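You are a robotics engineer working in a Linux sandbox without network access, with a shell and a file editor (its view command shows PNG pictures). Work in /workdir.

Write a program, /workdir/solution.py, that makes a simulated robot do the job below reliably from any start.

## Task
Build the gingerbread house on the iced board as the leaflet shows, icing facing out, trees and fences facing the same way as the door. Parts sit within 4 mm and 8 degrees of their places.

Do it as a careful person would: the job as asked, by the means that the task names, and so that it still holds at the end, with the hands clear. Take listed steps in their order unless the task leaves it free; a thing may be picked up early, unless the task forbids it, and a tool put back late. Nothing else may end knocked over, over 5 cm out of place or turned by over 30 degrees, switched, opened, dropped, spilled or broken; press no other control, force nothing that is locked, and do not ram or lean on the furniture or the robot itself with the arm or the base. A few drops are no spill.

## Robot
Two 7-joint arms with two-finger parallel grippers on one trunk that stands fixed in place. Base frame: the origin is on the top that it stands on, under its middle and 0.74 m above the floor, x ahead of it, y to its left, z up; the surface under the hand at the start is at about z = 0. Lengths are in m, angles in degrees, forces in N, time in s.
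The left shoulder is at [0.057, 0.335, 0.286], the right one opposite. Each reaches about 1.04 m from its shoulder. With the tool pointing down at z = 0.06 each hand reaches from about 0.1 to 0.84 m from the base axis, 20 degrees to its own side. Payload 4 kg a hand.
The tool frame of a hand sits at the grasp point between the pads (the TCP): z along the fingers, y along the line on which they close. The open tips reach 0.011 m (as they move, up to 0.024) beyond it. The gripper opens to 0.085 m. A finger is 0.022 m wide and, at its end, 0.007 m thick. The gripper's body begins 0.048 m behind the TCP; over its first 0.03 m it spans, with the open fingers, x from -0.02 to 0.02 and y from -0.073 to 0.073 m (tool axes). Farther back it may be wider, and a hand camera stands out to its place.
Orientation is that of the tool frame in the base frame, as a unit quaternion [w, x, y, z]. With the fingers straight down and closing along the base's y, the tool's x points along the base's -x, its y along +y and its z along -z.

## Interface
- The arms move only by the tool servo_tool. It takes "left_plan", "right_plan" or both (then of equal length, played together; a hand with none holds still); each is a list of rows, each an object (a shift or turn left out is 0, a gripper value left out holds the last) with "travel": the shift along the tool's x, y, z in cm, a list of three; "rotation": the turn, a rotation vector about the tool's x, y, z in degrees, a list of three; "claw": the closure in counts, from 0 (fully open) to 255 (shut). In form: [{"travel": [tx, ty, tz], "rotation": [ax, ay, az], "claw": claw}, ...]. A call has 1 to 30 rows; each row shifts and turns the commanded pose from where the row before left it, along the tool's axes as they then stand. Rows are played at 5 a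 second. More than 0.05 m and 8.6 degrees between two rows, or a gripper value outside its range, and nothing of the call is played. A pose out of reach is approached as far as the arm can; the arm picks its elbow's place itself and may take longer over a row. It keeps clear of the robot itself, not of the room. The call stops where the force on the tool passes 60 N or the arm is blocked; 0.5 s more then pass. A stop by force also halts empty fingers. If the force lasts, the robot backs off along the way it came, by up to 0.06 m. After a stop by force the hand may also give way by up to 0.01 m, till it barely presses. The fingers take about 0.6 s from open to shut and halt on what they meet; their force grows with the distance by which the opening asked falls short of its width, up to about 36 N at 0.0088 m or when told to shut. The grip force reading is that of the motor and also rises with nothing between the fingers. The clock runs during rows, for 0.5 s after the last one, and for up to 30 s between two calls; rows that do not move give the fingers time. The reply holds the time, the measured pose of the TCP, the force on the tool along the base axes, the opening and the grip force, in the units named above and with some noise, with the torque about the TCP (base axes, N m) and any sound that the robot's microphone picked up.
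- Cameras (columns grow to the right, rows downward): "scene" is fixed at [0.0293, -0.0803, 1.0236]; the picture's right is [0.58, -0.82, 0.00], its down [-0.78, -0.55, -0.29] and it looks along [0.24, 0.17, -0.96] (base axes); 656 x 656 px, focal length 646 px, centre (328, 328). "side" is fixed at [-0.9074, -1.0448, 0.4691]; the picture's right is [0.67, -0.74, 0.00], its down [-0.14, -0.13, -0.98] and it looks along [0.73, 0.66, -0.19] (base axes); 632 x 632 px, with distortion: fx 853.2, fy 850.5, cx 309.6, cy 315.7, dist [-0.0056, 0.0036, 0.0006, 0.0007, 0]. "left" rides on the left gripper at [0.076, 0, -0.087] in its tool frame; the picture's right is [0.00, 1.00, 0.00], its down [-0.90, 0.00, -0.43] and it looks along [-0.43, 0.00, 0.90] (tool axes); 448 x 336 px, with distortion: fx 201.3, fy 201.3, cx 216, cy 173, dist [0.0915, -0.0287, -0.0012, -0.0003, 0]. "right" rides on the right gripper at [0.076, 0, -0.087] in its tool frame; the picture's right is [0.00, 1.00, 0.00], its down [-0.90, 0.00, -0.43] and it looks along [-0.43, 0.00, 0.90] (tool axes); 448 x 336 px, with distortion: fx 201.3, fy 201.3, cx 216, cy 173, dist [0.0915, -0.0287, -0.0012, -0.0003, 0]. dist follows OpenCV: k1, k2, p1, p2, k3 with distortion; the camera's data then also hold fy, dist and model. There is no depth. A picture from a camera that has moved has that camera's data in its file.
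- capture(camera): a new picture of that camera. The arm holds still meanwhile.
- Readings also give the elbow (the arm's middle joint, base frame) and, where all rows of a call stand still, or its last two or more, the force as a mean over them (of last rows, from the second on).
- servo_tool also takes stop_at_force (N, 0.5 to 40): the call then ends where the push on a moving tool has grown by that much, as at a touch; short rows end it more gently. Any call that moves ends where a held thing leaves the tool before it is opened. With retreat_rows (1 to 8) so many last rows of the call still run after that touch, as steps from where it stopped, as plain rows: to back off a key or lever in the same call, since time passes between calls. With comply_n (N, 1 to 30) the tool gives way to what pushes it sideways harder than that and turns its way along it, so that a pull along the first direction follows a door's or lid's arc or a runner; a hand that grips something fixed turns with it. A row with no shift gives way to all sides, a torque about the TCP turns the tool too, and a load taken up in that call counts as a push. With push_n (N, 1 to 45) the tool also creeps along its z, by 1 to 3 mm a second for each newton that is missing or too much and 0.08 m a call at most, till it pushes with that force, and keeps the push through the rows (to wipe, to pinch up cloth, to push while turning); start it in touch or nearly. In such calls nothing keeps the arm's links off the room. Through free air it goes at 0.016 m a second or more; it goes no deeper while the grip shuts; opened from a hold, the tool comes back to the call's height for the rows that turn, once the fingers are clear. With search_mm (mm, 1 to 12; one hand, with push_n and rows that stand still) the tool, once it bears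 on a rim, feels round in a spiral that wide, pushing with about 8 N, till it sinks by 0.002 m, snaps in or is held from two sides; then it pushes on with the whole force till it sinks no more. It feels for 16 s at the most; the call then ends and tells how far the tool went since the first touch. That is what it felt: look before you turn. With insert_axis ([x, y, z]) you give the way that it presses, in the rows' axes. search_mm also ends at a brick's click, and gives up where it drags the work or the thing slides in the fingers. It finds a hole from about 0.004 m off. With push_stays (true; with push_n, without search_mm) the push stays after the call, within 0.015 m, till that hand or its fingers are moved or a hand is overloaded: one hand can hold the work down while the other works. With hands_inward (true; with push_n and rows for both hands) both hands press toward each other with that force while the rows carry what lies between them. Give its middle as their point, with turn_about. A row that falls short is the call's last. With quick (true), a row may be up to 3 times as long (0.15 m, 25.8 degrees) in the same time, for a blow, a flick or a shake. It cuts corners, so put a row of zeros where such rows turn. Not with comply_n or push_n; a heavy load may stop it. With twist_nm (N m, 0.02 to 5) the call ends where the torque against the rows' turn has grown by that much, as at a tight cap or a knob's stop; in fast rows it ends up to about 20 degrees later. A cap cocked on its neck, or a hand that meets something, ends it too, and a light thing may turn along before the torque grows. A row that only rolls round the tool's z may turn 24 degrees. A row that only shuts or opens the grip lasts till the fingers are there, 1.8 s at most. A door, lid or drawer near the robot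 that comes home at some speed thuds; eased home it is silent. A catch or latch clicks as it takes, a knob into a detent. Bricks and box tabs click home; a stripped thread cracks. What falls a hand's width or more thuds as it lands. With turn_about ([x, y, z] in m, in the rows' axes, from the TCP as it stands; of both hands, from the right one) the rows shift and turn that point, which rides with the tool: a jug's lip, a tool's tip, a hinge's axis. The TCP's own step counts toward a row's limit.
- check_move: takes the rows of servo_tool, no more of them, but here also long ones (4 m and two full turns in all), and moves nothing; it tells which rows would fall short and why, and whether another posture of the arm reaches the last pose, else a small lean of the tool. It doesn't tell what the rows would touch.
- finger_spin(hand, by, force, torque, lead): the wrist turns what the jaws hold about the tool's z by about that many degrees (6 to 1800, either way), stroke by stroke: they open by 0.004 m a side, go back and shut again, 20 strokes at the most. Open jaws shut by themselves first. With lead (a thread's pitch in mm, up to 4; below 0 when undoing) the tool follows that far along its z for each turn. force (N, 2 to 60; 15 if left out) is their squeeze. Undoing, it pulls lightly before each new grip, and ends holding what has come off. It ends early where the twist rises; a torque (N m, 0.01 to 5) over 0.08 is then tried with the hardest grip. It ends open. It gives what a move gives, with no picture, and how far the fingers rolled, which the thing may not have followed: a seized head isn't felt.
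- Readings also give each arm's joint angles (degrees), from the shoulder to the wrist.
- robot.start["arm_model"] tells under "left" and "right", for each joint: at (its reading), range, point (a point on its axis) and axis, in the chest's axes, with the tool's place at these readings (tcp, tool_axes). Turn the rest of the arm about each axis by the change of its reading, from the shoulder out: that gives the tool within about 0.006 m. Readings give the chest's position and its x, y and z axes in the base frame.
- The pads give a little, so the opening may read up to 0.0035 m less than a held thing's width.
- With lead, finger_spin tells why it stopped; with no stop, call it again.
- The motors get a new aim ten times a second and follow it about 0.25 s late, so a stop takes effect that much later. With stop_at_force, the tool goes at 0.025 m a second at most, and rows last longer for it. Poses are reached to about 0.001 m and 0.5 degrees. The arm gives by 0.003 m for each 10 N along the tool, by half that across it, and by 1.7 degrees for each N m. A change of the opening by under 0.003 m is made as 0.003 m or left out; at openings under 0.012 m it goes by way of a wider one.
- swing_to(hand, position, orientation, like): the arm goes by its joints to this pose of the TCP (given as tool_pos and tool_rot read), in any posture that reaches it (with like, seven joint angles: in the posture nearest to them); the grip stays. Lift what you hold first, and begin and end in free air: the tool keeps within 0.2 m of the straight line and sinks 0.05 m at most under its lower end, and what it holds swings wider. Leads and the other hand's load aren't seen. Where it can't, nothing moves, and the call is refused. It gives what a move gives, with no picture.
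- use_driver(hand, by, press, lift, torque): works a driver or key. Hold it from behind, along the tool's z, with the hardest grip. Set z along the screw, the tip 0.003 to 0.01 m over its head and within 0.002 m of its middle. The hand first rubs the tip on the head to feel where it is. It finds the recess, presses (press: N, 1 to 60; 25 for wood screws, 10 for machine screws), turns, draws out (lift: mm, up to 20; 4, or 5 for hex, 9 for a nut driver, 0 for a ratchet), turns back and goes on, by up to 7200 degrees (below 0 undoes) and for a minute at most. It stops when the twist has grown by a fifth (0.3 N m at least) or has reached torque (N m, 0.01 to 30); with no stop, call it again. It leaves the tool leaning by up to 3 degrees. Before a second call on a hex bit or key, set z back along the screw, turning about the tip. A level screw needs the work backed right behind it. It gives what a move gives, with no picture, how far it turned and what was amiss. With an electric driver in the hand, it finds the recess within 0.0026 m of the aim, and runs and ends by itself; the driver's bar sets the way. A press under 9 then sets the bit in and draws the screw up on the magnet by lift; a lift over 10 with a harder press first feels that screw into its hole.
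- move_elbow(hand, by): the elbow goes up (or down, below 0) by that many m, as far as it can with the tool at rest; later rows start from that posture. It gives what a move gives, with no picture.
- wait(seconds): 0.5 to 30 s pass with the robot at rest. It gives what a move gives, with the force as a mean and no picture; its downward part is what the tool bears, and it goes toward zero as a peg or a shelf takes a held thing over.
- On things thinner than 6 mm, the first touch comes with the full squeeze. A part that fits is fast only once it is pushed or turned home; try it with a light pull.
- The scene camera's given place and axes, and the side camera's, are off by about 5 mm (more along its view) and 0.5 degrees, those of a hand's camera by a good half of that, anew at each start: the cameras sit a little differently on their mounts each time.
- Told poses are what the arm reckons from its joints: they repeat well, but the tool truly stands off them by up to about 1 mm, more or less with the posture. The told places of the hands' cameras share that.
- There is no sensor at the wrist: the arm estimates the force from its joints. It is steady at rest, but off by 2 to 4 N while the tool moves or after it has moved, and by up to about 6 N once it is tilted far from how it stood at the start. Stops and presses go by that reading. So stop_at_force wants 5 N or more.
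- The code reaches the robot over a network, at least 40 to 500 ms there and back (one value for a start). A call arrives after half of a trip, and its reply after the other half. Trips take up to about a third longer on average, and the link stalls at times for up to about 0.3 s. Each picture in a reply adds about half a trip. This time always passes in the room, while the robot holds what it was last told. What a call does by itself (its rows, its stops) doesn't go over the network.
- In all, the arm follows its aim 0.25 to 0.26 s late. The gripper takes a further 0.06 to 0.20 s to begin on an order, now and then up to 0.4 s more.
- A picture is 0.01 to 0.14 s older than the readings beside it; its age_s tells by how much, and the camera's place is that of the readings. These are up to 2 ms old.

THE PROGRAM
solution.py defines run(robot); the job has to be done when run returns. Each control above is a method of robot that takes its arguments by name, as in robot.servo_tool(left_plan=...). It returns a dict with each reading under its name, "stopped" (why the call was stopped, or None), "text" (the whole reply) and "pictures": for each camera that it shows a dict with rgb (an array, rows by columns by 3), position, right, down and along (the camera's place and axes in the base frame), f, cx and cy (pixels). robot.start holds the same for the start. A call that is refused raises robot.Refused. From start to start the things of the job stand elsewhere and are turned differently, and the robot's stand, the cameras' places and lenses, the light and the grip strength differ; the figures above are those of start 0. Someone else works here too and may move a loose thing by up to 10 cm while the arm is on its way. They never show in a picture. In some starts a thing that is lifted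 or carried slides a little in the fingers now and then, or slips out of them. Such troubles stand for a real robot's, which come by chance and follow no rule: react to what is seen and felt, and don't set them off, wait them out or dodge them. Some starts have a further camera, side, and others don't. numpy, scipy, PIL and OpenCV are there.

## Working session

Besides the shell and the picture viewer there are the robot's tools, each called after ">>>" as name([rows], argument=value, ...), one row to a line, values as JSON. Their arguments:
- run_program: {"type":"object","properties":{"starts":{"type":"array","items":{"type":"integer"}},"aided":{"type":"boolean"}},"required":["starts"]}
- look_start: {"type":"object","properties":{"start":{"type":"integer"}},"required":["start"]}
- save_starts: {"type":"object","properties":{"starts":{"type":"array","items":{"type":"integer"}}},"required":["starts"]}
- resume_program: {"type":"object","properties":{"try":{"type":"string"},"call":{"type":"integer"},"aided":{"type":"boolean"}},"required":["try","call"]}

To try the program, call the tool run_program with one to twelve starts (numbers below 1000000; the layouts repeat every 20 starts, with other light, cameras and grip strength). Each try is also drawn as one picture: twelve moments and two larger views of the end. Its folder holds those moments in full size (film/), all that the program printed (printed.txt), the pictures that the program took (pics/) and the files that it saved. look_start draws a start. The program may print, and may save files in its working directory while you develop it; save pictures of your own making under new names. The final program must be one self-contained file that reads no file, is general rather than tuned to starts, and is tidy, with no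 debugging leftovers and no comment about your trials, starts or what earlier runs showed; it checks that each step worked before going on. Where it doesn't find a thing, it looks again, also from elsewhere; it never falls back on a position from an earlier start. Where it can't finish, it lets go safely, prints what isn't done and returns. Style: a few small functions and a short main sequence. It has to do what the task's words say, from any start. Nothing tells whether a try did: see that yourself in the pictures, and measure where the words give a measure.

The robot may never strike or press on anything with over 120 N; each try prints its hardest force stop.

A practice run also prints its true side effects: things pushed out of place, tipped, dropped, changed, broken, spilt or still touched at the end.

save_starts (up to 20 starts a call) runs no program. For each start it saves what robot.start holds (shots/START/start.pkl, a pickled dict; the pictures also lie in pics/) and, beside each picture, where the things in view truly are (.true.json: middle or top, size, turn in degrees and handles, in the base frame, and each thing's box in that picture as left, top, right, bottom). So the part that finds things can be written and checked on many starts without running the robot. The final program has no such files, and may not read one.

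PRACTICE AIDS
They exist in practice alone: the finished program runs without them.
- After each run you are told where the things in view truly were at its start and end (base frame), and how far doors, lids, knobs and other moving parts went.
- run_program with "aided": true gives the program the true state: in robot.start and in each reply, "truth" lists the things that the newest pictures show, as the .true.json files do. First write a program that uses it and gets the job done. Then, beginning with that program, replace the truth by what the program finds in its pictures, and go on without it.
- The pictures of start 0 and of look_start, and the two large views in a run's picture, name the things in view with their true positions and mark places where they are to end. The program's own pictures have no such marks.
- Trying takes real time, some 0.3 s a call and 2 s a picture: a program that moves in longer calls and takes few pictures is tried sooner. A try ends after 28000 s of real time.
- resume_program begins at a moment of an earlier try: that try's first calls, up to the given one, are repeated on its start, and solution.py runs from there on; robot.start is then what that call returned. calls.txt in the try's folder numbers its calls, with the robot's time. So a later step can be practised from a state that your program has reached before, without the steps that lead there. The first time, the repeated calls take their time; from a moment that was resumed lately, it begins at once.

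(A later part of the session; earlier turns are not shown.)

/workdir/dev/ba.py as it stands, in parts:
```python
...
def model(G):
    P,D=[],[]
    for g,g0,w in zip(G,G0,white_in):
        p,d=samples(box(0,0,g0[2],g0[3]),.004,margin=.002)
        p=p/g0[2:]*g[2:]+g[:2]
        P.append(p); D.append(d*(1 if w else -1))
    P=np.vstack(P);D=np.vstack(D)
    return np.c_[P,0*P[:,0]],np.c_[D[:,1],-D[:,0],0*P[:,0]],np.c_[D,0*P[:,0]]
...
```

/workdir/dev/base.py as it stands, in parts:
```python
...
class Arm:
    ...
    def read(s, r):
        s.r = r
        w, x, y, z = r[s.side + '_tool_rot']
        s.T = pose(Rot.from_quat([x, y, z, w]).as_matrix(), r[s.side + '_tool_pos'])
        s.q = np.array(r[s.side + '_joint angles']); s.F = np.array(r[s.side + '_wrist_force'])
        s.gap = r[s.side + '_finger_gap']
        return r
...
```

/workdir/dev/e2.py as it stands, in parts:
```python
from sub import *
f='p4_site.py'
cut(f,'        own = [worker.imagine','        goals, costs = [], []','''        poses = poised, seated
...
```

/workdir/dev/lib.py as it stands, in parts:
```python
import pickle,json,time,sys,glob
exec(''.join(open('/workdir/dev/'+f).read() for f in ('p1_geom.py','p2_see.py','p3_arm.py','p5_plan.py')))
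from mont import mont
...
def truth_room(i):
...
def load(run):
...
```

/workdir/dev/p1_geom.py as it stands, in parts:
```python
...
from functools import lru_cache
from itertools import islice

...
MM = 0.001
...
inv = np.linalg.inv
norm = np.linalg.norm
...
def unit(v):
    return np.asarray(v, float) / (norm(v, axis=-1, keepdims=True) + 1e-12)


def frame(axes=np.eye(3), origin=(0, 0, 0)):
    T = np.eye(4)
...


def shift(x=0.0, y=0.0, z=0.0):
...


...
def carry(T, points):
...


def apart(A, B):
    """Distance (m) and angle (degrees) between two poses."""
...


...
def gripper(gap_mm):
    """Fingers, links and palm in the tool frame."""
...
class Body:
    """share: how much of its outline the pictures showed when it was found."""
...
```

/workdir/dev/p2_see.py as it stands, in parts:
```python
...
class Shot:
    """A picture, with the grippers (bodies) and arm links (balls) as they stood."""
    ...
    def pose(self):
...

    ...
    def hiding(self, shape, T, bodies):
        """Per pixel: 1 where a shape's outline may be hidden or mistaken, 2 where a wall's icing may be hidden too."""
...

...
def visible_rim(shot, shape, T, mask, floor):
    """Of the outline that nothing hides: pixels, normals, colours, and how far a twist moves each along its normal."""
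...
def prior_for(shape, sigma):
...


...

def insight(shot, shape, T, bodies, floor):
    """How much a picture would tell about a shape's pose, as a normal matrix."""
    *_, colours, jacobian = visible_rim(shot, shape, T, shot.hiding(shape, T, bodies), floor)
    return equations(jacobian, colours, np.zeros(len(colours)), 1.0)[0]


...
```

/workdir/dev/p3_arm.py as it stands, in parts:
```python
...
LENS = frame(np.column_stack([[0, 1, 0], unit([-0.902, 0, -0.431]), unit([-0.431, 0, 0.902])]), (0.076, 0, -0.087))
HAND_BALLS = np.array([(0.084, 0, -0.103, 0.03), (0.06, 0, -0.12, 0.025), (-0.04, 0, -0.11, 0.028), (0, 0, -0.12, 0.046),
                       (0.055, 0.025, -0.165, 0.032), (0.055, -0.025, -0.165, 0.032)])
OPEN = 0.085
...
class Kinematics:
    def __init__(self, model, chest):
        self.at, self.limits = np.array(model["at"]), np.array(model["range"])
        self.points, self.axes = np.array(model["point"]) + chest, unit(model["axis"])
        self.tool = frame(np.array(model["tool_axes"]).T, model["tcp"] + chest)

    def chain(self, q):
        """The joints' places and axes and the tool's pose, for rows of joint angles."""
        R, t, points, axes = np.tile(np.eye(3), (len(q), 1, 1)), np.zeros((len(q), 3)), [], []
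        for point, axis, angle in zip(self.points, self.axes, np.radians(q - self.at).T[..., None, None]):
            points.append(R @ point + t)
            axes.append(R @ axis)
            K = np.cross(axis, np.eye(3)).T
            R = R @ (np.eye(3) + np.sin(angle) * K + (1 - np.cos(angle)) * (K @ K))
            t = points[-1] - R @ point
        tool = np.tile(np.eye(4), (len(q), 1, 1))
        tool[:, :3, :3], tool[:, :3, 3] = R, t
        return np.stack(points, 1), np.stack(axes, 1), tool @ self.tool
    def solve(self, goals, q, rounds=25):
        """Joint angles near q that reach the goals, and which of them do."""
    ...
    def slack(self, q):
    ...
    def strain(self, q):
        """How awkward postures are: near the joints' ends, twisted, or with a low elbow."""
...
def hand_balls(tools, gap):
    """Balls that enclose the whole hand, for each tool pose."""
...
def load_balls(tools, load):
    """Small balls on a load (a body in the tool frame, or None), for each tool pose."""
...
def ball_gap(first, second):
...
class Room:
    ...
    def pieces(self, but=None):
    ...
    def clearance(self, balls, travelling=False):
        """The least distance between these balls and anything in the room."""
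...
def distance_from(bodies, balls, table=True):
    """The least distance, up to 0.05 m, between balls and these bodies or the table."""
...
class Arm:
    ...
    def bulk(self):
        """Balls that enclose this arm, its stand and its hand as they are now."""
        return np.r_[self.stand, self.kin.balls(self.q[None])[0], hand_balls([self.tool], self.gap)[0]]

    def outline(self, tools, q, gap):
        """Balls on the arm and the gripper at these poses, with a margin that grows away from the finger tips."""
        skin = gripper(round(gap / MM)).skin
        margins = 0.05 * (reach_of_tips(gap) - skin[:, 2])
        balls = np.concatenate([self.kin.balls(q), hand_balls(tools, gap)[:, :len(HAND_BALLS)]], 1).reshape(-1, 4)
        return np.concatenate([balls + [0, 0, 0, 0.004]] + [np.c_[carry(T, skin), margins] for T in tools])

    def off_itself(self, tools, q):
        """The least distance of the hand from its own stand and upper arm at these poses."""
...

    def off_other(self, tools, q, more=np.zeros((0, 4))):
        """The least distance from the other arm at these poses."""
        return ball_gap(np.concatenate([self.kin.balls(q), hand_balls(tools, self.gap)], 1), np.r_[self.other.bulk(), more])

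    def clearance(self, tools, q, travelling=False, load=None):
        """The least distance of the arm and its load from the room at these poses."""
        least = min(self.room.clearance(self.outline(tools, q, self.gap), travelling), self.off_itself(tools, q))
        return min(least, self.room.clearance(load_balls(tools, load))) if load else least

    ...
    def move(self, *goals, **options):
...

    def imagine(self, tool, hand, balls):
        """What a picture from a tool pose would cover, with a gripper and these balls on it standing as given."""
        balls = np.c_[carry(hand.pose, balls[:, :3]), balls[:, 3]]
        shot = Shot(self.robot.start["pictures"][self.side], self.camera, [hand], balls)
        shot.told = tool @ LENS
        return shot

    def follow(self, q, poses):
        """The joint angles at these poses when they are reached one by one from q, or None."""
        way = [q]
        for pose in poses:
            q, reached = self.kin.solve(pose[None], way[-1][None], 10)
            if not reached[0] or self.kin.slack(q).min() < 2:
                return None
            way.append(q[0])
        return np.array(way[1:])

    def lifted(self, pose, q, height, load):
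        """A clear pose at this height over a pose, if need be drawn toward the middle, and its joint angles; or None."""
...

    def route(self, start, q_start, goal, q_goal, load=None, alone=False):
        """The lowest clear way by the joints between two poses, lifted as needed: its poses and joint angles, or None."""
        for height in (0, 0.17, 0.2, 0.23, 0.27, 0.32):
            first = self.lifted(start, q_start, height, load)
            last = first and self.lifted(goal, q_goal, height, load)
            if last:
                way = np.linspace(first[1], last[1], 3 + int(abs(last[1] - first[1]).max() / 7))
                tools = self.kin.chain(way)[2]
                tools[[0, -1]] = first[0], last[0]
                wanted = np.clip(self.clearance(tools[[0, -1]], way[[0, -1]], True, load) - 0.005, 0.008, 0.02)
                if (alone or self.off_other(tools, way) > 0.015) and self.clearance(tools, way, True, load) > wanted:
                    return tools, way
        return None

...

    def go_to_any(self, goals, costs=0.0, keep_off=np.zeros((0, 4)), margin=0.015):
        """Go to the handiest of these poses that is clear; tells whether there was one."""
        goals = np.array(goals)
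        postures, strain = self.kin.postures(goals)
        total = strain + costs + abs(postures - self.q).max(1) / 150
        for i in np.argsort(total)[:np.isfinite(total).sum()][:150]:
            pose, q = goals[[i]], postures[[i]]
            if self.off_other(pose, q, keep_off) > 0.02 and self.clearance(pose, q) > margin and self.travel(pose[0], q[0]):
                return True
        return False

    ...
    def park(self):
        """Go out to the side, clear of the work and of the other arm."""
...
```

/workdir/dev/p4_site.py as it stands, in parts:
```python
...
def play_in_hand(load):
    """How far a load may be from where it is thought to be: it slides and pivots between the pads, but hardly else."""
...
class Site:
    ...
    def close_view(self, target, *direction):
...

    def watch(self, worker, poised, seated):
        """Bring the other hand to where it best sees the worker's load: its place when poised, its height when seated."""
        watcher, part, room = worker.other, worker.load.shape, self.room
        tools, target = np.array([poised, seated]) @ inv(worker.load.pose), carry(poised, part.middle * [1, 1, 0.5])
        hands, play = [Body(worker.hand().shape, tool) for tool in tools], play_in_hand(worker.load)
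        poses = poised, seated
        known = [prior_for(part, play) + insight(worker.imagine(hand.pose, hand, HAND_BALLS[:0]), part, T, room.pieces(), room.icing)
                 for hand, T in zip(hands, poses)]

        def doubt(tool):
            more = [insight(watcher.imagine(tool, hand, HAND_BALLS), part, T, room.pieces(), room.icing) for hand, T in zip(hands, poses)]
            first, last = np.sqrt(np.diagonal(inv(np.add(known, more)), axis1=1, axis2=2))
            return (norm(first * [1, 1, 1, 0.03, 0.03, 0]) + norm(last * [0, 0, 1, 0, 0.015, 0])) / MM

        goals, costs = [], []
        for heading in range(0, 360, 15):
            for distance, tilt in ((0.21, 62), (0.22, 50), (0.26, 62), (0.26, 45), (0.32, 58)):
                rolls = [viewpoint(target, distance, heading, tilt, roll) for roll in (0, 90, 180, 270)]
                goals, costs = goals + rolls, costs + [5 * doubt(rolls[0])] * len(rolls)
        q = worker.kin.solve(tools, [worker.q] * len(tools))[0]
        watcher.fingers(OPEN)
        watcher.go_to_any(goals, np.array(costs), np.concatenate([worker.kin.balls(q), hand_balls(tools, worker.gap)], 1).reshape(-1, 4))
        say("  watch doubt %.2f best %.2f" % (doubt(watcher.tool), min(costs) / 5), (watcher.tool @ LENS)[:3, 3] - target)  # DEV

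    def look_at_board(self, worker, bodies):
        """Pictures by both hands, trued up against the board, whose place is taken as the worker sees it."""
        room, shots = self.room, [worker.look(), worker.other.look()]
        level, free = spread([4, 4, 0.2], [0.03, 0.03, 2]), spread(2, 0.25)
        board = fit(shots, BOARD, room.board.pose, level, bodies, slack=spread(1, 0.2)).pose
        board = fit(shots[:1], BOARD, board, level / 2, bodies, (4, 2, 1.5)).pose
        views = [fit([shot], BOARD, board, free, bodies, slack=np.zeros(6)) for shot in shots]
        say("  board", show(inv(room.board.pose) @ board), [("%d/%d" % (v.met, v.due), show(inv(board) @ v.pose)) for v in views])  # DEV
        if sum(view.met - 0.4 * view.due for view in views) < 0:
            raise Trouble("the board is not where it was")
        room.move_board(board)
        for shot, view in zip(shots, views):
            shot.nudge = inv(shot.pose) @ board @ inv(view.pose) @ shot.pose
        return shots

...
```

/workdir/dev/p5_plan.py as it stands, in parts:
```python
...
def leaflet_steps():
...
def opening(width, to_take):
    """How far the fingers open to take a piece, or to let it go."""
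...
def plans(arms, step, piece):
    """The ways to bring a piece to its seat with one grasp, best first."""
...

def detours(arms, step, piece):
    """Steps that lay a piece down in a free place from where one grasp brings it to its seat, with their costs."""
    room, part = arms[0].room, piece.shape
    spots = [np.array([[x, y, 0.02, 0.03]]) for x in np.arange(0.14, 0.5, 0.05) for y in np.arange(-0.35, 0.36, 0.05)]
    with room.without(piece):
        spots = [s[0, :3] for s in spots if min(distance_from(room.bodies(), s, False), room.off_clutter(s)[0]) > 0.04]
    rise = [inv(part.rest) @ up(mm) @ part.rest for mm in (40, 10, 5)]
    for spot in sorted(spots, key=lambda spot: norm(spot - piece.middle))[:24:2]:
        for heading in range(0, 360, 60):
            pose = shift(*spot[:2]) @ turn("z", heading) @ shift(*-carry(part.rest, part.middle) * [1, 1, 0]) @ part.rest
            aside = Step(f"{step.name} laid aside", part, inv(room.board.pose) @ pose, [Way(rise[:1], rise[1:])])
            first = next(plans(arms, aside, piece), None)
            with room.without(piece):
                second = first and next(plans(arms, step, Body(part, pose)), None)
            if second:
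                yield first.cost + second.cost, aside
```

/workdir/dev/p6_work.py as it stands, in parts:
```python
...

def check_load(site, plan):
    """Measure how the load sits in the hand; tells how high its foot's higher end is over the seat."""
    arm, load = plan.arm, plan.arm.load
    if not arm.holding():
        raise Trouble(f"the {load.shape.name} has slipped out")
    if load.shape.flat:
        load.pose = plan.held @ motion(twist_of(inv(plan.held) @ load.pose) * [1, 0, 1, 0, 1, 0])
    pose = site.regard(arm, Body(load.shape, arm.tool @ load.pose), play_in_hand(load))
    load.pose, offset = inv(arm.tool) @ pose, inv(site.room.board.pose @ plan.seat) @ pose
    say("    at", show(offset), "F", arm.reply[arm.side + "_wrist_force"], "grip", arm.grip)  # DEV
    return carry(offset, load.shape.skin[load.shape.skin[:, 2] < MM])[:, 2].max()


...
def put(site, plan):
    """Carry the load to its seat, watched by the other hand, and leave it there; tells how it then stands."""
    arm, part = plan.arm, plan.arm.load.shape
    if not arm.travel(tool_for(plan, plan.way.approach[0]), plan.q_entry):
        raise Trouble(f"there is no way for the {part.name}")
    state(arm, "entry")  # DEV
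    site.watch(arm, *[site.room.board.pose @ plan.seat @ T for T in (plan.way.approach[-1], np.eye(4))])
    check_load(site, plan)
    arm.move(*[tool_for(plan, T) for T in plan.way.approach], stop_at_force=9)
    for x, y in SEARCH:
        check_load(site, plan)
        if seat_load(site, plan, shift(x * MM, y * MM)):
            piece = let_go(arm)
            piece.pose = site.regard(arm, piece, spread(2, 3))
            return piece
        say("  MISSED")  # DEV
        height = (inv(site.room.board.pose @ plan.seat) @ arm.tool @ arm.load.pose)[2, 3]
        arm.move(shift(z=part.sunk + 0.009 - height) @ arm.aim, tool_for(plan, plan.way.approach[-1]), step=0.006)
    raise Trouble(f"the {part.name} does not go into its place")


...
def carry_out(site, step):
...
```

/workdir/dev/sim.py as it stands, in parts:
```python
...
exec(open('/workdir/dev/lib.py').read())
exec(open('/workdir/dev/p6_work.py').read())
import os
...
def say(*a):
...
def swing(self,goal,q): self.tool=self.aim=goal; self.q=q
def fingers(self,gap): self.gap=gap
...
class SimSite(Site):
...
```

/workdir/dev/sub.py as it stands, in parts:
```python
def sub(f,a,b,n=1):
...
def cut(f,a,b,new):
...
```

View /workdir/v/a.png

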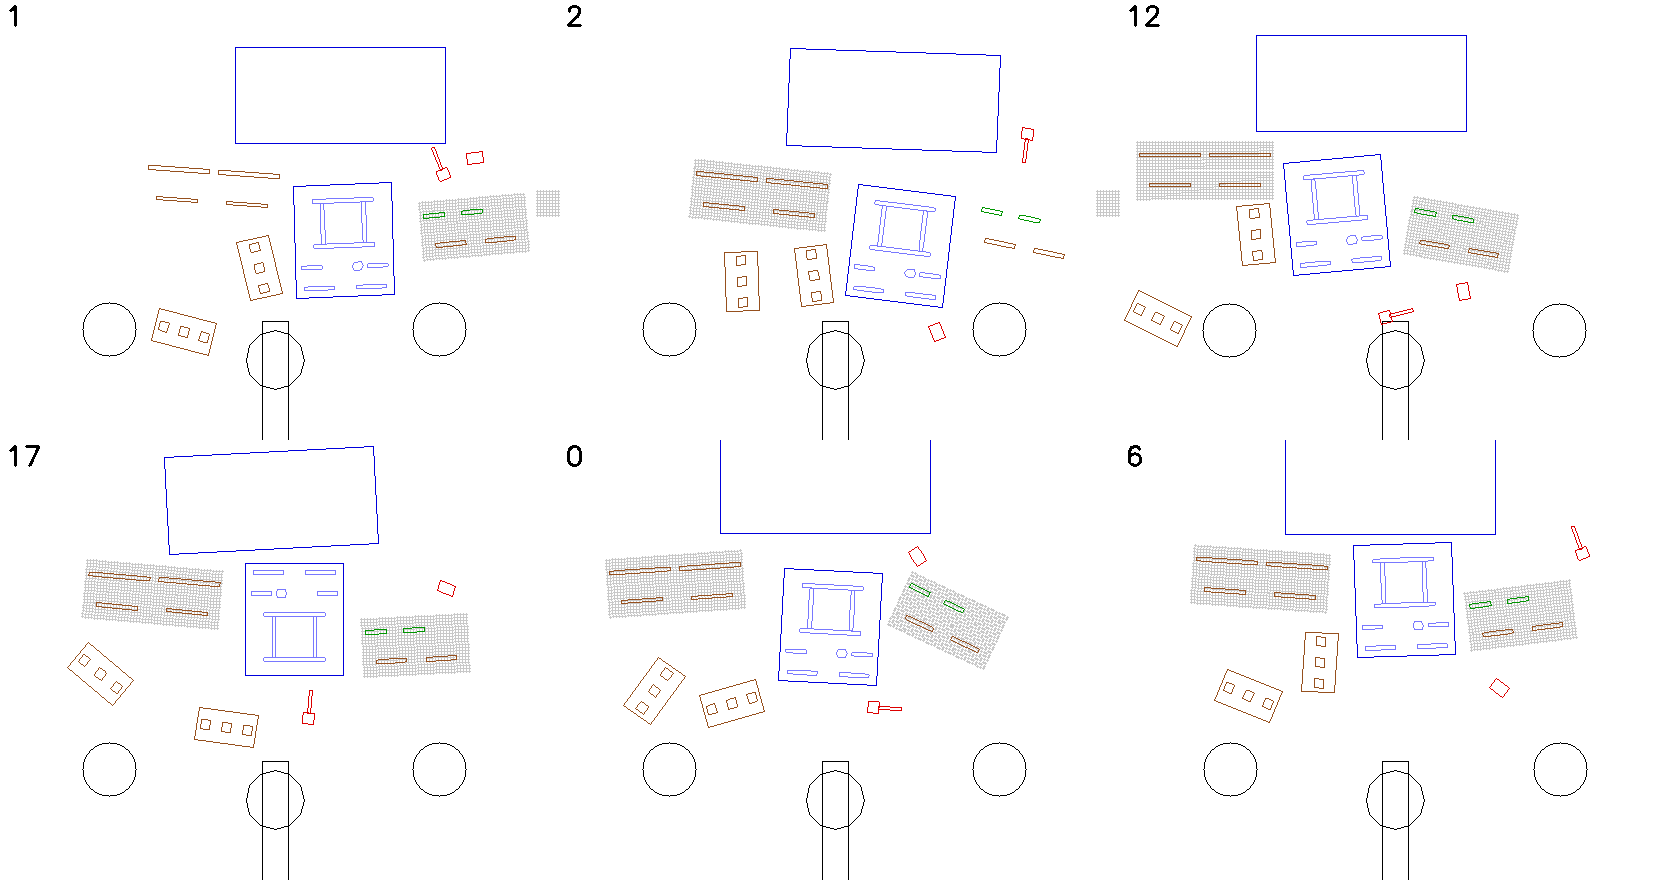

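```bash
cd /workdir/dev; cat > t23.py <<'E'
__name__='x'
exec(open('/workdir/dev/sim.py').read())
def upto(i,k):
    site=SimSite(i); room=site.room
    for a in site.arms: a.move(frame(a.tool[:3,:3],(min(a.tool[0,3],.36),a.tool[1,3],.29)))
    for a in site.arms: a.park()
    steps=leaflet_steps()
    def pick(step):
        seat=(room.board.pose@step.seat)[:3,3]
        return min([p for p in room.loose if p.shape is step.part and p.door==step.door],key=lambda p:norm(p.middle-seat))
    for step in steps[:k]:
        room.loose.remove(pick(step)); room.built.append(Body(step.part,room.board.pose@step.seat))
    return site,steps[k],pick(steps[k])
def why(arm,start,q0,goal,q1,load=None):
    for h in (0,.17,.23,.32):
        a=arm.lifted(start,q0,h,load); b=arm.lifted(goal,q1,h,load)
        if not(a and b): print('   h',h,'lift',bool(a),bool(b)); continue
        way=np.linspace(a[1],b[1],3+int(abs(a[1]-b[1]).max()/7)); tools=arm.kin.chain(way)[2]
        bal=arm.outline(tools,way,arm.gap)
        print('   h',h,'other %.3f itself %.3f'%(arm.off_other(tools,way),arm.off_itself(tools,way)),' '.join('%.3f'%distance_from([x],bal) for x in arm.room.fixed+[arm.room.unseen]),a[1].round(),b[1].round())
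E
cat > t24.py <<'E'
exec(open('/workdir/dev/t23.py').read())
for arg in sys.argv[1:]:
    i,k=map(int,arg.split(':')); site,step,piece=upto(i,k); print(arg,step.name,piece.middle)
    for plan in islice(plans(site.arms,step,piece),2):
        arm=plan.arm; print(' plan',arm.side,'%.1f'%plan.cost,plan.q_pick.round(),plan.q_entry.round())
        site.close_view(piece.middle,.24,0,42,(15,-15,40,-40),(1,.7))
        arm.other.park(); arm.fingers(opening(plan.width,True)); goal=shift(z=plan.hover)@piece.pose@inv(plan.held)
        print('  from',arm.q.round(),arm.tool[:3,3],'route',arm.route(arm.tool,arm.q,goal,plan.q_pick) is not None); why(arm,arm.tool,arm.q,goal,plan.q_pick)
E
OMP_NUM_THREADS=1 python t24.py 1:7 1:8 1:10 2:11 17:11 6:5; python -c "
exec(open('lib.py').read())
r,a=truth_room(0); print(a[1].kin.limits, a[1].kin.points)"
```

```text
1:7 left tree [ 0.29 -0.32  0.04]
 plan left 2.2 [69. 55.  0. 53. -2. 64. 17.] [ 54.  24. -16. 130.  -7.   7.  27.]
  from [-63.   3.  -0. 113.   0.  64.  63.] [0.2  0.6  0.26] route False
   h 0 lift True False
   h 0.17 other 0.113 itself 0.181 0.050 -0.021 -0.088 -0.071 [-63.   3.  -0. 113.   0.  64.  63.] [69. 53.  0. 49. -2. 71. 16.]
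   h 0.23 other 0.113 itself 0.181 0.050 -0.008 -0.091 -0.039 [-63.   3.  -0. 113.   0.  64.  63.] [70. 52.  0. 40. -2. 80. 16.]
   h 0.32 other 0.112 itself 0.182 0.050 0.050 -0.103 0.047 [-63.  -0.  -0. 104.   0.  76.  63.] [ 70.  56.   1.  15.  -3. 101.  15.]
 plan left 2.3 [69. 55.  0. 53. -3. 64. 17.] [ 54.  22. -16. 130.  -7.   9.  28.]
  from [-63.   3.  -0. 113.   0.  64.  63.] [0.2  0.6  0.26] route False
   h 0 lift True False
   h 0.17 other 0.113 itself 0.181 0.050 -0.021 -0.088 -0.071 [-63.   3.  -0. 113.   0.  64.  63.] [69. 53.  0. 49. -2. 71. 16.]
   h 0.23 other 0.113 itself 0.181 0.050 -0.008 -0.091 -0.039 [-63.   3.  -0. 113.   0.  64.  63.] [70. 52.  0. 40. -2. 80. 16.]
   h 0.32 other 0.112 itself 0.182 0.050 0.050 -0.103 0.047 [-63.  -0.  -0. 104.   0.  76.  63.] [ 70.  56.   1.  15.  -3. 101.  15.]
1:8 right tree [ 0.3  -0.39  0.04]
 plan left 6.4 [71. 74.  1. 12. -3. 86. 14.] [78. 48.  2. 70. -0. 67. 12.]
  from [-63.   3.  -0. 113.   0.  64.  63.] [0.2  0.6  0.26] route False
   h 0 lift True False
   h 0.17 other 0.095 itself 0.181 0.050 -0.022 -0.120 -0.075 [-63.   3.  -0. 113.   0.  64.  63.] [70. 61.  1. 32. -3. 79. 16.]
   h 0.23 other 0.099 itself 0.181 0.050 -0.007 -0.130 -0.037 [-63.   3.  -0. 113.   0.  64.  63.] [70. 62.  1. 19. -3. 92. 15.]
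   h 0.32 other 0.120 itself 0.182 0.050 0.050 -0.102 0.046 [-63.  -0.  -0. 104.   0.  76.  63.] [ 69.  55.   1.  16.  -3. 101.  16.]
 plan left 7.3 [  73.   74.   17.   13.  -19.   87. -164.] [  94.   51.   34.   71.  -25.   71. -152.]
  from [-63.   3.  -0. 113.   0.  64.  63.] [0.2  0.6  0.26] route False
   h 0 lift True False
   h 0.17 other 0.115 itself 0.181 0.050 -0.023 -0.117 -0.076 [-63.   3.  -0. 113.   0.  64.  63.] [  74.   61.   17.   33.  -18.   80. -160.]
   h 0.23 other 0.117 itself 0.181 0.050 -0.007 -0.127 -0.035 [-63.   3.  -0. 113.   0.  64.  63.] [  73.   61.   17.   20.  -18.   92. -162.]
   h 0.32 other 0.120 itself 0.182 0.050 0.050 -0.099 0.046 [-63.  -0.  -0. 104.   0.  76.  63.] [  71.   55.   17.   17.  -18.  101. -162.]
1:10 left fence [ 0.23 -0.35  0.02]
 plan left 4.2 [75. 62.  1. 45. -2. 65. 11.] [ 79.  32.   0. 108.  -1.  37.  10.]
  from [-63.   3.  -0. 113.   0.  64.  63.] [0.2  0.6  0.26] route False
   h 0 lift True False
   h 0.17 other 0.055 itself 0.181 0.050 -0.021 -0.104 -0.069 [-63.   3.  -0. 113.   0.  64.  63.] [75. 58.  1. 37. -2. 77. 10.]
   h 0.23 other 0.058 itself 0.181 0.050 -0.006 -0.111 -0.034 [-63.   3.  -0. 113.   0.  64.  63.] [75. 58.  1. 26. -2. 88. 10.]
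   h 0.32 other 0.062 itself 0.182 0.050 0.050 -0.085 0.046 [-63.  -0.  -0. 104.   0.  76.  63.] [74. 52.  1. 24. -2. 97. 11.]
 plan left 4.2 [75. 62.  1. 45. -2. 65. 11.] [ 75.  28.  -3. 119.  -2.  20.  13.]
  from [-63.   3.  -0. 113.   0.  64.  63.] [0.2  0.6  0.26] route False
   h 0 lift True False
   h 0.17 other 0.055 itself 0.181 0.050 -0.021 -0.104 -0.069 [-63.   3.  -0. 113.   0.  64.  63.] [75. 58.  1. 37. -2. 77. 10.]
   h 0.23 other 0.058 itself 0.181 0.050 -0.006 -0.111 -0.034 [-63.   3.  -0. 113.   0.  64.  63.] [75. 58.  1. 26. -2. 88. 10.]
   h 0.32 other 0.062 itself 0.182 0.050 0.050 -0.085 0.046 [-63.  -0.  -0. 104.   0.  76.  63.] [74. 52.  1. 24. -2. 97. 11.]
2:11 right fence [ 0.21 -0.43  0.02]
 plan left 5.1 [75. 64. -2. 41. -6. 60. 29.] [ 79.  33.  -1. 106.  -5.  30.  21.]
  from [-63.   3.  -0. 113.   0.  64.  63.] [0.2  0.6  0.26] route False
   h 0 lift True False
   h 0.17 other 0.028 itself 0.181 0.050 -0.023 -0.114 -0.075 [-63.   3.  -0. 113.   0.  64.  63.] [75. 61. -2. 33. -6. 72. 28.]
   h 0.23 other -0.007 itself 0.181 0.050 -0.006 -0.123 -0.034 [-63.   3.  -0. 113.   0.  64.  63.] [75. 62. -1. 21. -6. 83. 27.]
   h 0.32 other 0.055 itself 0.182 0.050 0.050 -0.095 0.044 [-63.  -0.  -0. 104.  -0.  76.  63.] [73. 55. -1. 19. -6. 92. 27.]
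 plan left 5.1 [75. 64. -2. 41. -6. 60. 29.] [ 70.  32. -10. 117.  -7.  12.  26.]
  from [-63.   3.  -0. 113.   0.  64.  63.] [0.2  0.6  0.26] route False
   h 0 lift True False
   h 0.17 other 0.028 itself 0.181 0.050 -0.023 -0.114 -0.075 [-63.   3.  -0. 113.   0.  64.  63.] [75. 61. -2. 33. -6. 72. 28.]
   h 0.23 other -0.007 itself 0.181 0.050 -0.006 -0.123 -0.034 [-63.   3.  -0. 113.   0.  64.  63.] [75. 62. -1. 21. -6. 83. 27.]
   h 0.32 other 0.055 itself 0.182 0.050 0.050 -0.095 0.044 [-63.  -0.  -0. 104.  -0.  76.  63.] [73. 55. -1. 19. -6. 92. 27.]
17:11 right fence [ 0.28 -0.33  0.02]
 plan left 4.1 [70. 59.  0. 51. -3. 62. 18.] [  40.   41.    1.   89.    2.   52. -131.]
  from [-63.   3.  -0. 113.   0.  64. 108.] [0.2  0.6  0.26] route False
   h 0 lift True False
   h 0.17 other 0.103 itself 0.164 0.050 -0.002 -0.021 -0.027 [-63.   3.  -0. 113.   0.  64. 108.] [70. 55.  0. 44. -3. 73. 17.]
   h 0.23 other 0.106 itself 0.164 0.050 0.011 -0.025 -0.014 [-63.   3.  -0. 113.   0.  64. 108.] [70. 54.  0. 35. -3. 83. 17.]
   h 0.32 other 0.110 itself 0.172 0.050 0.050 0.001 0.050 [-63.  -0.  -0. 104.  -0.  76. 108.] [69. 48.  0. 32. -3. 93. 18.]
 plan left 4.1 [70. 59.  0. 51. -3. 62. 18.] [  47.   46.    5.   80.    6.   63. -137.]
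  from [-63.   3.  -0. 113.   0.  64. 108.] [0.2  0.6  0.26] route False
   h 0 lift True False
   h 0.17 other 0.103 itself 0.164 0.050 -0.002 -0.021 -0.027 [-63.   3.  -0. 113.   0.  64. 108.] [70. 55.  0. 44. -3. 73. 17.]
   h 0.23 other 0.106 itself 0.164 0.050 0.011 -0.025 -0.014 [-63.   3.  -0. 113.   0.  64. 108.] [70. 54.  0. 35. -3. 83. 17.]
   h 0.32 other 0.110 itself 0.172 0.050 0.050 0.001 0.050 [-63.  -0.  -0. 104.  -0.  76. 108.] [69. 48.  0. 32. -3. 93. 18.]
6:5 right roof slab [0.21 0.29 0.01]
 plan right 4.4 [77. 59.  1. 58. -1. 63. -8.] [-23.  43. -46. 116. -24.  25.  12.]
  from [-63.   3.  -0. 113.   0.  64. 108.] [ 0.2  -0.6   0.26] route False
   h 0 lift True False
   h 0.17 other 0.009 itself 0.152 0.050 0.050 0.040 0.028 [-63.   3.  -0. 113.   0.  64. 108.] [77. 52.  1. 50. -1. 78. -8.]
   h 0.23 other 0.009 itself 0.152 0.050 0.050 0.038 0.042 [-63.   3.  -0. 113.   0.  64. 108.] [77. 51.  1. 41. -1. 88. -8.]
   h 0.32 other 0.010 itself 0.153 0.050 0.050 0.027 0.050 [-63.  -0.  -0. 104.  -0.  76. 108.] [ 77.  54.   1.  18.  -1. 108.  -8.]
 plan right 4.6 [ 79.  50.   2.  81.   2.  35. -11.] [  23.   42.   24.  102.  -58.   73. -140.]
  from [-63.   3.  -0. 113.   0.  64. 108.] [ 0.2  -0.6   0.26] route False
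   h 0 lift True False
   h 0.17 other 0.007 itself 0.152 0.050 0.050 0.050 0.033 [-63.   3.  -0. 113.   0.  64. 108.] [ 79.  41.   2.  75.   2.  50. -10.]
   h 0.23 other 0.007 itself 0.152 0.050 0.050 0.050 0.050 [-63.   3.  -0. 113.   0.  64. 108.] [ 79.  38.   2.  69.   2.  59. -10.]
   h 0.32 other 0.009 itself 0.153 0.050 0.050 0.050 0.050 [-63.  -0.  -0. 104.  -0.  76. 108.] [79. 36.  2. 56.  1. 74. -9.]
[[-175.  175.]
 [-126.  126.]
 [-175.  175.]
 [   2.  145.]
 [-175.  175.]
 [-117.  117.]
 [-175.  175.]] [[ 0.06 -0.33  0.16]
 [ 0.06 -0.34  0.29]
 [ 0.18 -0.32  0.46]
 [ 0.3  -0.29  0.63]
 [ 0.45 -0.15  0.61]
 [ 0.54 -0.09  0.6 ]
 [ 0.54 -0.09  0.43]]
```

```bash
cd /workdir/dev; cat > e4.py <<'E'
from sub import *
f='p3_arm.py'
sub(f,'''        self.tool = frame(np.array(model["tool_axes"]).T, model["tcp"] + chest)
''','''        self.tool = frame(np.array(model["tool_axes"]).T, model["tcp"] + chest)
        self.repertoire = self.low_postures(300000)

    def low_postures(self, count):
        """Of so many postures drawn at random, the easy ones that have the camera low over the table, with its poses."""
        draw = np.random.default_rng(0)
        q = draw.uniform([-70, -20, 0, 15, 0, 0, -165], [105, 85, 0, 142, 0, 0, 165], (count, 7))
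        q[:, [2, 4, 5]] = draw.normal(0, [25, 45, 40], (count, 3))
        q[:, 5] += 180 - q[:, 1] - q[:, 3]
        lenses = np.concatenate([self.chain(some)[2] for some in np.array_split(q, 30)]) @ LENS
        keep = (abs(lenses[:, 2, 3] - 0.2) < 0.12) & (self.slack(q).min(1) > 10)
        return q[keep], lenses[keep]
''')
cut(f,'    def route(','    def go_to_any','''    def between_stops(self, first, last):
        """Tool poses and joint angles on the way by the joints from one stop to the next."""
        way = np.linspace(first[1], last[1], 3 + int(abs(last[1] - first[1]).max() / 7))
        tools = self.kin.chain(way)[2]
        tools[[0, -1]] = first[0], last[0]
        return tools, way

    def is_clear(self, stops, load, alone):
        """Whether the way by these stops has room enough, or about as much as its ends have."""
        tools, way = map(np.concatenate, zip(*map(self.between_stops, stops, stops[1:])))
        ends = tools[[0, -1]], way[[0, -1]]
        if not alone and self.off_other(tools, way) < np.clip(self.off_other(*ends) - 0.004, 0.002, 0.015):
            return False
        return self.clearance(tools, way, True, load) > np.clip(self.clearance(*ends, True, load) - 0.005, 0.008, 0.02)

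    def route(self, start, q_start, goal, q_goal, load=None, alone=False):
        """The stops (pose, joint angles) of a clear way between two poses: as low as may be, or else with the arm drawn in."""
        ends = []
        for height in (0, 0.17, 0.2, 0.23, 0.27, 0.32):
            first = self.lifted(start, q_start, height, load)
            last = first and self.lifted(goal, q_goal, height, load)
            if last:
                ends.append((first, last))
                if self.is_clear(ends[-1], load, alone):
                    return ends[-1]
        for (first, last), share, fold in product(ends[::-2], (0.5, 0.75, 0.25, 1, 0), ((0, 104), (20, 85), (-14, 120))):
            q = first[1] + share * (last[1] - first[1])
            q[1:6] = fold[0], 0, fold[1], 0, 180 - sum(fold)
            stops = first, (self.kin.chain(q[None])[2][0], q), last
            if self.is_clear(stops, load, alone):
                return stops
        return None

    def travel(self, goal, q):
        """Take the hand and its load to a pose; tells whether there was a way."""
        stops = self.route(self.aim, self.q, goal, q, self.load)
        if stops is None:
            return False
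        if apart(self.aim, stops[0][0])[0] > 0.003:
            self.move(stops[0][0], step=0.025)
        try:
            for tools, way in map(self.between_stops, stops, stops[1:]):
                legs = 1 + int(norm(np.diff(tools[:, :3, 3], axis=0), axis=1).sum() / 0.45)
                for i in np.linspace(0, len(way) - 1, legs + 1)[1:].astype(int):
                    self.swing(tools[i], way[i])
        except self.robot.Refused as refusal:
            say("REFUSED", refusal, self.q, way[i].round())  # DEV
            return False
        if apart(self.aim, goal)[0] > 0.001:
            self.move(goal, step=0.025)
        return apart(self.tool, goal)[0] < 0.005

''')
sub(f,'def go_to_any(self, goals, costs=0.0, keep_off=np.zeros((0, 4)), margin=0.015):','def go_to_any(self, goals, costs=0.0, margin=0.015):')
sub(f,'self.off_other(pose, q, keep_off) > 0.02','self.off_other(pose, q) > 0.02')
cut(f,'    def off_other(','    def clearance(self, tools','''    def balls(self, tools, q, gap):
        """Balls that enclose the arm and its hand at these poses."""
        return np.concatenate([self.kin.balls(q), hand_balls(tools, gap)], 1)

    def off_other(self, tools, q):
        """The least distance from the other arm at these poses."""
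        return ball_gap(self.balls(tools, q, self.gap), self.other.bulk())

''')
sub(f,'return np.r_[self.stand, self.kin.balls(self.q[None])[0], hand_balls([self.tool], self.gap)[0]]','return np.r_[self.stand, self.balls([self.tool], self.q[None], self.gap)[0]]')
sub(f,'balls = np.concatenate([self.kin.balls(q), hand_balls(tools, gap)[:, :len(HAND_BALLS)]], 1).reshape(-1, 4)','balls = self.balls(tools, q, gap)[:, :-4].reshape(-1, 4)')
cut(f,'    def imagine(','    def follow','''    def imagine(self, tool, hands, balls=np.zeros((0, 4))):
        """What a picture from a tool pose would cover, with the grippers and these balls standing as given."""
        shot = Shot(self.robot.start["pictures"][self.side], self.camera, hands, balls)
        shot.told = tool @ LENS
        return shot

''')
sub('p1_geom.py','from itertools import islice','from itertools import islice, product')
f='p4_site.py'
cut(f,'    def watch(','    def look_at_board','')
f='p5_plan.py'
sub(f,'def detours(','''def facing(arm, target, across):
    """Postures from which an arm's camera sees a point, those first that are near and look along a direction."""
    q, lenses = arm.kin.repertoire
    sight = target - lenses[:, :3, 3]
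    x, y, z = np.einsum("nij,ni->jn", lenses[:, :3, :3], sight)
    distance = norm(sight, axis=1)
    keep = np.flatnonzero((abs(x) < 0.65 * z) & (abs(y + 0.2 * z) < 0.32 * z) & (abs(distance - 0.27) < 0.11))
    keep = keep[np.argsort(distance[keep] / (0.3 + abs(unit(sight[keep]) @ across)) + 0.01 * arm.kin.strain(q[keep]))]
    return lenses[keep] @ inv(LENS), q[keep]


def lookouts(plan, load):
    """Where the other hand can be to see the load's place when poised and its height when seated: doubt (mm), pose, joints."""
    worker, watcher, room, part = plan.arm, plan.arm.other, plan.arm.room, load.shape
    poses = [room.board.pose @ plan.seat @ T for T in (plan.way.approach[0], plan.way.approach[-1], np.eye(4))]
    tools = np.array(poses) @ inv(load.pose)
    bulk = worker.balls(tools, worker.kin.solve(tools, [plan.q_entry] * 3)[0], plan.width)
    hands = [Body(gripper(round(plan.width / MM)), tool) for tool in tools]
    known = [prior_for(part, play_in_hand(load)) + insight(worker.imagine(tools[i], [hands[i]]), part, poses[i], room) for i in (1, 2)]

    def doubt(tool):
        shots = [watcher.imagine(tool, [hands[i], Body(gripper(85), tool)], bulk[i, 9:-4]) for i in (1, 2)]
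        total = [before + insight(shot, part, T, room) for before, shot, T in zip(known, shots, poses[1:])]
        first, last = np.sqrt(np.diagonal(inv(total), axis1=1, axis2=2))
        return (norm(first * [1, 1, 1, 0.03, 0.03, 0]) + norm(last * [0, 0, 1, 0, 0.015, 0])) / MM

    def is_free(tool, q):
        balls = watcher.balls([tool], q[None], OPEN)[0]
        keep_off = np.concatenate([*bulk, worker.stand, load_balls(tools, load)])
        return ball_gap(balls, keep_off) > 0.02 and room.clearance(balls) > 0.015 and watcher.off_itself([tool], q[None]) > 0.015

    free = (found for found in zip(*facing(watcher, carry(poses[1], part.middle), tools[1][:3, 1])) if is_free(*found))
    return sorted(((doubt(tool), tool, q) for tool, q in islice(free, 60)), key=lambda found: found[0])


def detours(''')
f='p2_see.py'
sub(f,'''def insight(shot, shape, T, bodies, floor):
    """How much a picture would tell about a shape's pose, as a normal matrix."""
    *_, colours, jacobian = visible_rim(shot, shape, T, shot.hiding(shape, T, bodies), floor)''','''def insight(shot, shape, T, room):
    """How much a picture would tell about the pose of a shape on the board, as a normal matrix."""
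    *_, colours, jacobian = visible_rim(shot, shape, T, shot.hiding(shape, T, room.pieces()), room.icing)''')
f='p6_work.py'
sub(f,'''    site.watch(arm, *[site.room.board.pose @ plan.seat @ T for T in (plan.way.approach[-1], np.eye(4))])
''','''    watch(plan)
''')
sub(f,'def check_load(','''def watch(plan):
    """Bring the other hand to where it best sees the load go in."""
    watcher = plan.arm.other
    watcher.fingers(OPEN)
    for doubt, tool, q in lookouts(plan, plan.arm.load):
        if watcher.travel(tool, q):
            say("  watch doubt %.2f" % doubt, (tool @ LENS)[:3, 3] - plan.arm.tool[:3, 3], q.round())  # DEV
            return
    say("  watch doubt 9.99")  # DEV


def check_load(''')
E
python e4.py; export OMP_NUM_THREADS=1; (python sim.py 1 12 0 > o1.txt 2>&1 &  python sim.py 2 17 6 > o2.txt 2>&1; wait); cat o1.txt o2.txt
```

```text
 1 ga:l0.2/0.4 ga:l1.2/0.6 wa:l0.6/1.3 wa:l1.7/0.8 ro:r2.1/0.8 ro:r5.2/0.3 ch:r1.5/1.5 tr:l2.2/1.0 tr:l6.5/1.0 lo:l6.2x2/9.9!(81s) fe:l4.3/1.4 fe:l6.0/1.1 137s
12 ga:l0.9/0.5 ga:l0.8/0.5 wa:r1.5/0.5 wa:l1.7/0.6 ro:l3.7/0.2 ro:l6.8x2/0.5 ch:l0.8/1.3 tr:r1.8/0.9 tr:l1.8/0.8 lo:<<no lollipop is to be found x1>>(66s) fe:r3.1/1.0 fe:l3.6/1.6! 128s
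 0 ga:l0.3/0.4 ga:l0.9/0.4 wa:l0.7/1.2 wa:l1.2/0.7 ro:r2.9/0.5 ro:r5.6/0.4 ch:r1.0/1.2 tr:r1.7/0.9 tr:l2.6/0.9 lo:r4.9/1.7! fe:l2.7/1.8! fe:l3.3/1.1 82s
 2 ga:l0.2/0.4 ga:l1.4/0.7 wa:l0.9/1.6! wa:l2.0/0.5 ro:r2.1/0.7 ro:r5.9/0.4 ch:l0.6x2/1.3 tr:l2.3/1.0 tr:l6.0/9.9! lo:<<there is no way for the lollipop x2>>(62s) fe:l3.4/1.7! fe:l5.1/1.0 120s
17 ga:l1.0/0.4 ga:l0.4/0.4 wa:r0.9/1.0 wa:l0.9/1.0 ro:r2.9/0.3 ro:r4.2/0.8 ch:r0.9/1.4 tr:l2.6/0.8 tr:r3.3/1.1 lo:r5.6x2/1.5(118s) fe:l3.0/1.6 fe:l4.1/1.0 182s
 6 ga:l0.2/0.4 ga:l0.9/0.4 wa:l0.6/1.2 wa:l1.2/0.6 ro:r2.4/0.5 ro:r4.4/0.3 ch:l0.5/1.5 tr:r1.8/1.0 tr:r2.3/0.6 lo:r5.9/1.6! fe:l2.3/1.3 fe:l3.4/1.4 84s
```

```bash
cd /workdir/dev; export OMP_NUM_THREADS=1; (python sim.py 3 4 5 7 8 9 10 11 13 14 15 16 18 19 > o3.txt 2>&1 &) ; cat > t25.py <<'E'
exec(open('/workdir/dev/t23.py').read())
for arg in sys.argv[1:]:
    i,k=map(int,arg.split(':')); site,step,piece=upto(i,k); print(arg,step.name,piece.middle)
    try: carry_out(site,step)
    except Trouble as e: print('TROUBLE',e)
    for n in NOTES: print('  ',n[:200]) if 'plan' in n or 'watch' in n else 0
    NOTES.clear()
E
cat >> t23.py <<'E'
_look=lookouts
def lookouts(plan,load):
    L=_look(plan,load); w=plan.arm.other; print('  lookouts',len(L),[round(l[0],1) for l in L[:5]], 'worker',plan.arm.tool[:3,3],plan.arm.q.round(),'watcher',w.q.round())
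    if L and not w.route(w.aim,w.q,*L[0][1:]): why(w,w.aim,w.q,*L[0][1:])
    return L
_travel=Arm.travel
def travel(s,goal,q):
    ok=_travel(s,goal,q)
    if not ok and s.load: print('  travel failed',s.side,goal[:3,3]); why(s,s.aim,s.q,goal,q,s.load)
    return ok
Arm.travel=travel
E
python t25.py 2:8 1:9 2:9 12:9
```

```text
2:8 right tree [ 0.28 -0.39  0.04]
  lookouts 0 [] worker [ 0.17 -0.2   0.11] [81. 45.  3. 76. -0. 64. 18.] watcher [-63.   3.  -1. 113.   0.  64.  63.]
     plan left cost 5.9 tilt 8 [-7.79 -0.   68.39] ypr [  0.  -8. 180.] [71. 72.  0. 17. -4. 84. 31.] [81. 45.  3. 76. -0. 64. 18.]
     watch doubt 9.99
1:9 lollipop [ 0.39 -0.33  0.01]
  lookouts 0 [] worker [ 0.17 -0.17  0.11] [98. 53. -3. 78. 42. 78. 43.] watcher [-63.   3.  -0. 113.   0.  64.  18.]
     plan right cost 0.9 tilt 10 [-57.53  -0.    13.83] ypr [180. -88.   0.] [  28.   35.   36.  122.  -23.   41. -134.] [ 74.  34.   7. 113.  10.  30. -77.]
     plan left cost 6.2 tilt 37 [37.05  0.   57.25] ypr [180. -45. 180.] [ 19.  51. -26.  98.  -4.  63. 141.] [98. 53. -3. 78. 42. 78. 43.]
     watch doubt 9.99
2:9 lollipop [ 0.43 -0.38  0.01]
  travel failed left [ 0.16 -0.16  0.11]
   h 0 lift False False
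   h 0.17 other -0.109 itself 0.224 0.016 0.050 0.050 -0.039 [ 51.  53.  -1.  59. -40.  59.  87.] [ 96.  61.  10.  47.  19. 108.  39.]
   h 0.23 other -0.096 itself 0.210 0.020 0.050 0.050 0.020 [ 52.  50.   1.  54. -38.  66.  82.] [ 96.  58.  11.  43.  20. 115.  43.]
   h 0.32 other -0.053 itself 0.192 0.050 0.050 0.050 0.050 [ 52.  48.   2.  42. -37.  78.  73.] [ 94.  43.  11.  58.  23. 113.  46.]
TROUBLE there is no way for the lollipop
     plan right cost 1.5 tilt 10 [ 1.94 33.45 15.99] ypr [-38.98 -77.22 128.28] [-32.  36. -21. 119.   5.  29. -88.] [-22.  31. -19. 127.  10.  33. -33.]
     plan left cost 8.6 tilt 37 [37.05 -0.   57.25] ypr [180. -45. 180.] [ 50.  61.  -4.  63. -43.  49.  96.] [ 96.  65.  10.  50.  18. 102.  36.]
12:9 lollipop [ 0.09 -0.    0.01]
TROUBLE no lollipop is to be found
     plan right cost 5.3 tilt 29 [ -6.49 -33.45  16.69] ypr [163.83 -60.01 104.09] [ 45.  44. -28. 113.  -6.  44. 131.] [ 93.  51.   5.  83.  37.  37. -89.]
```

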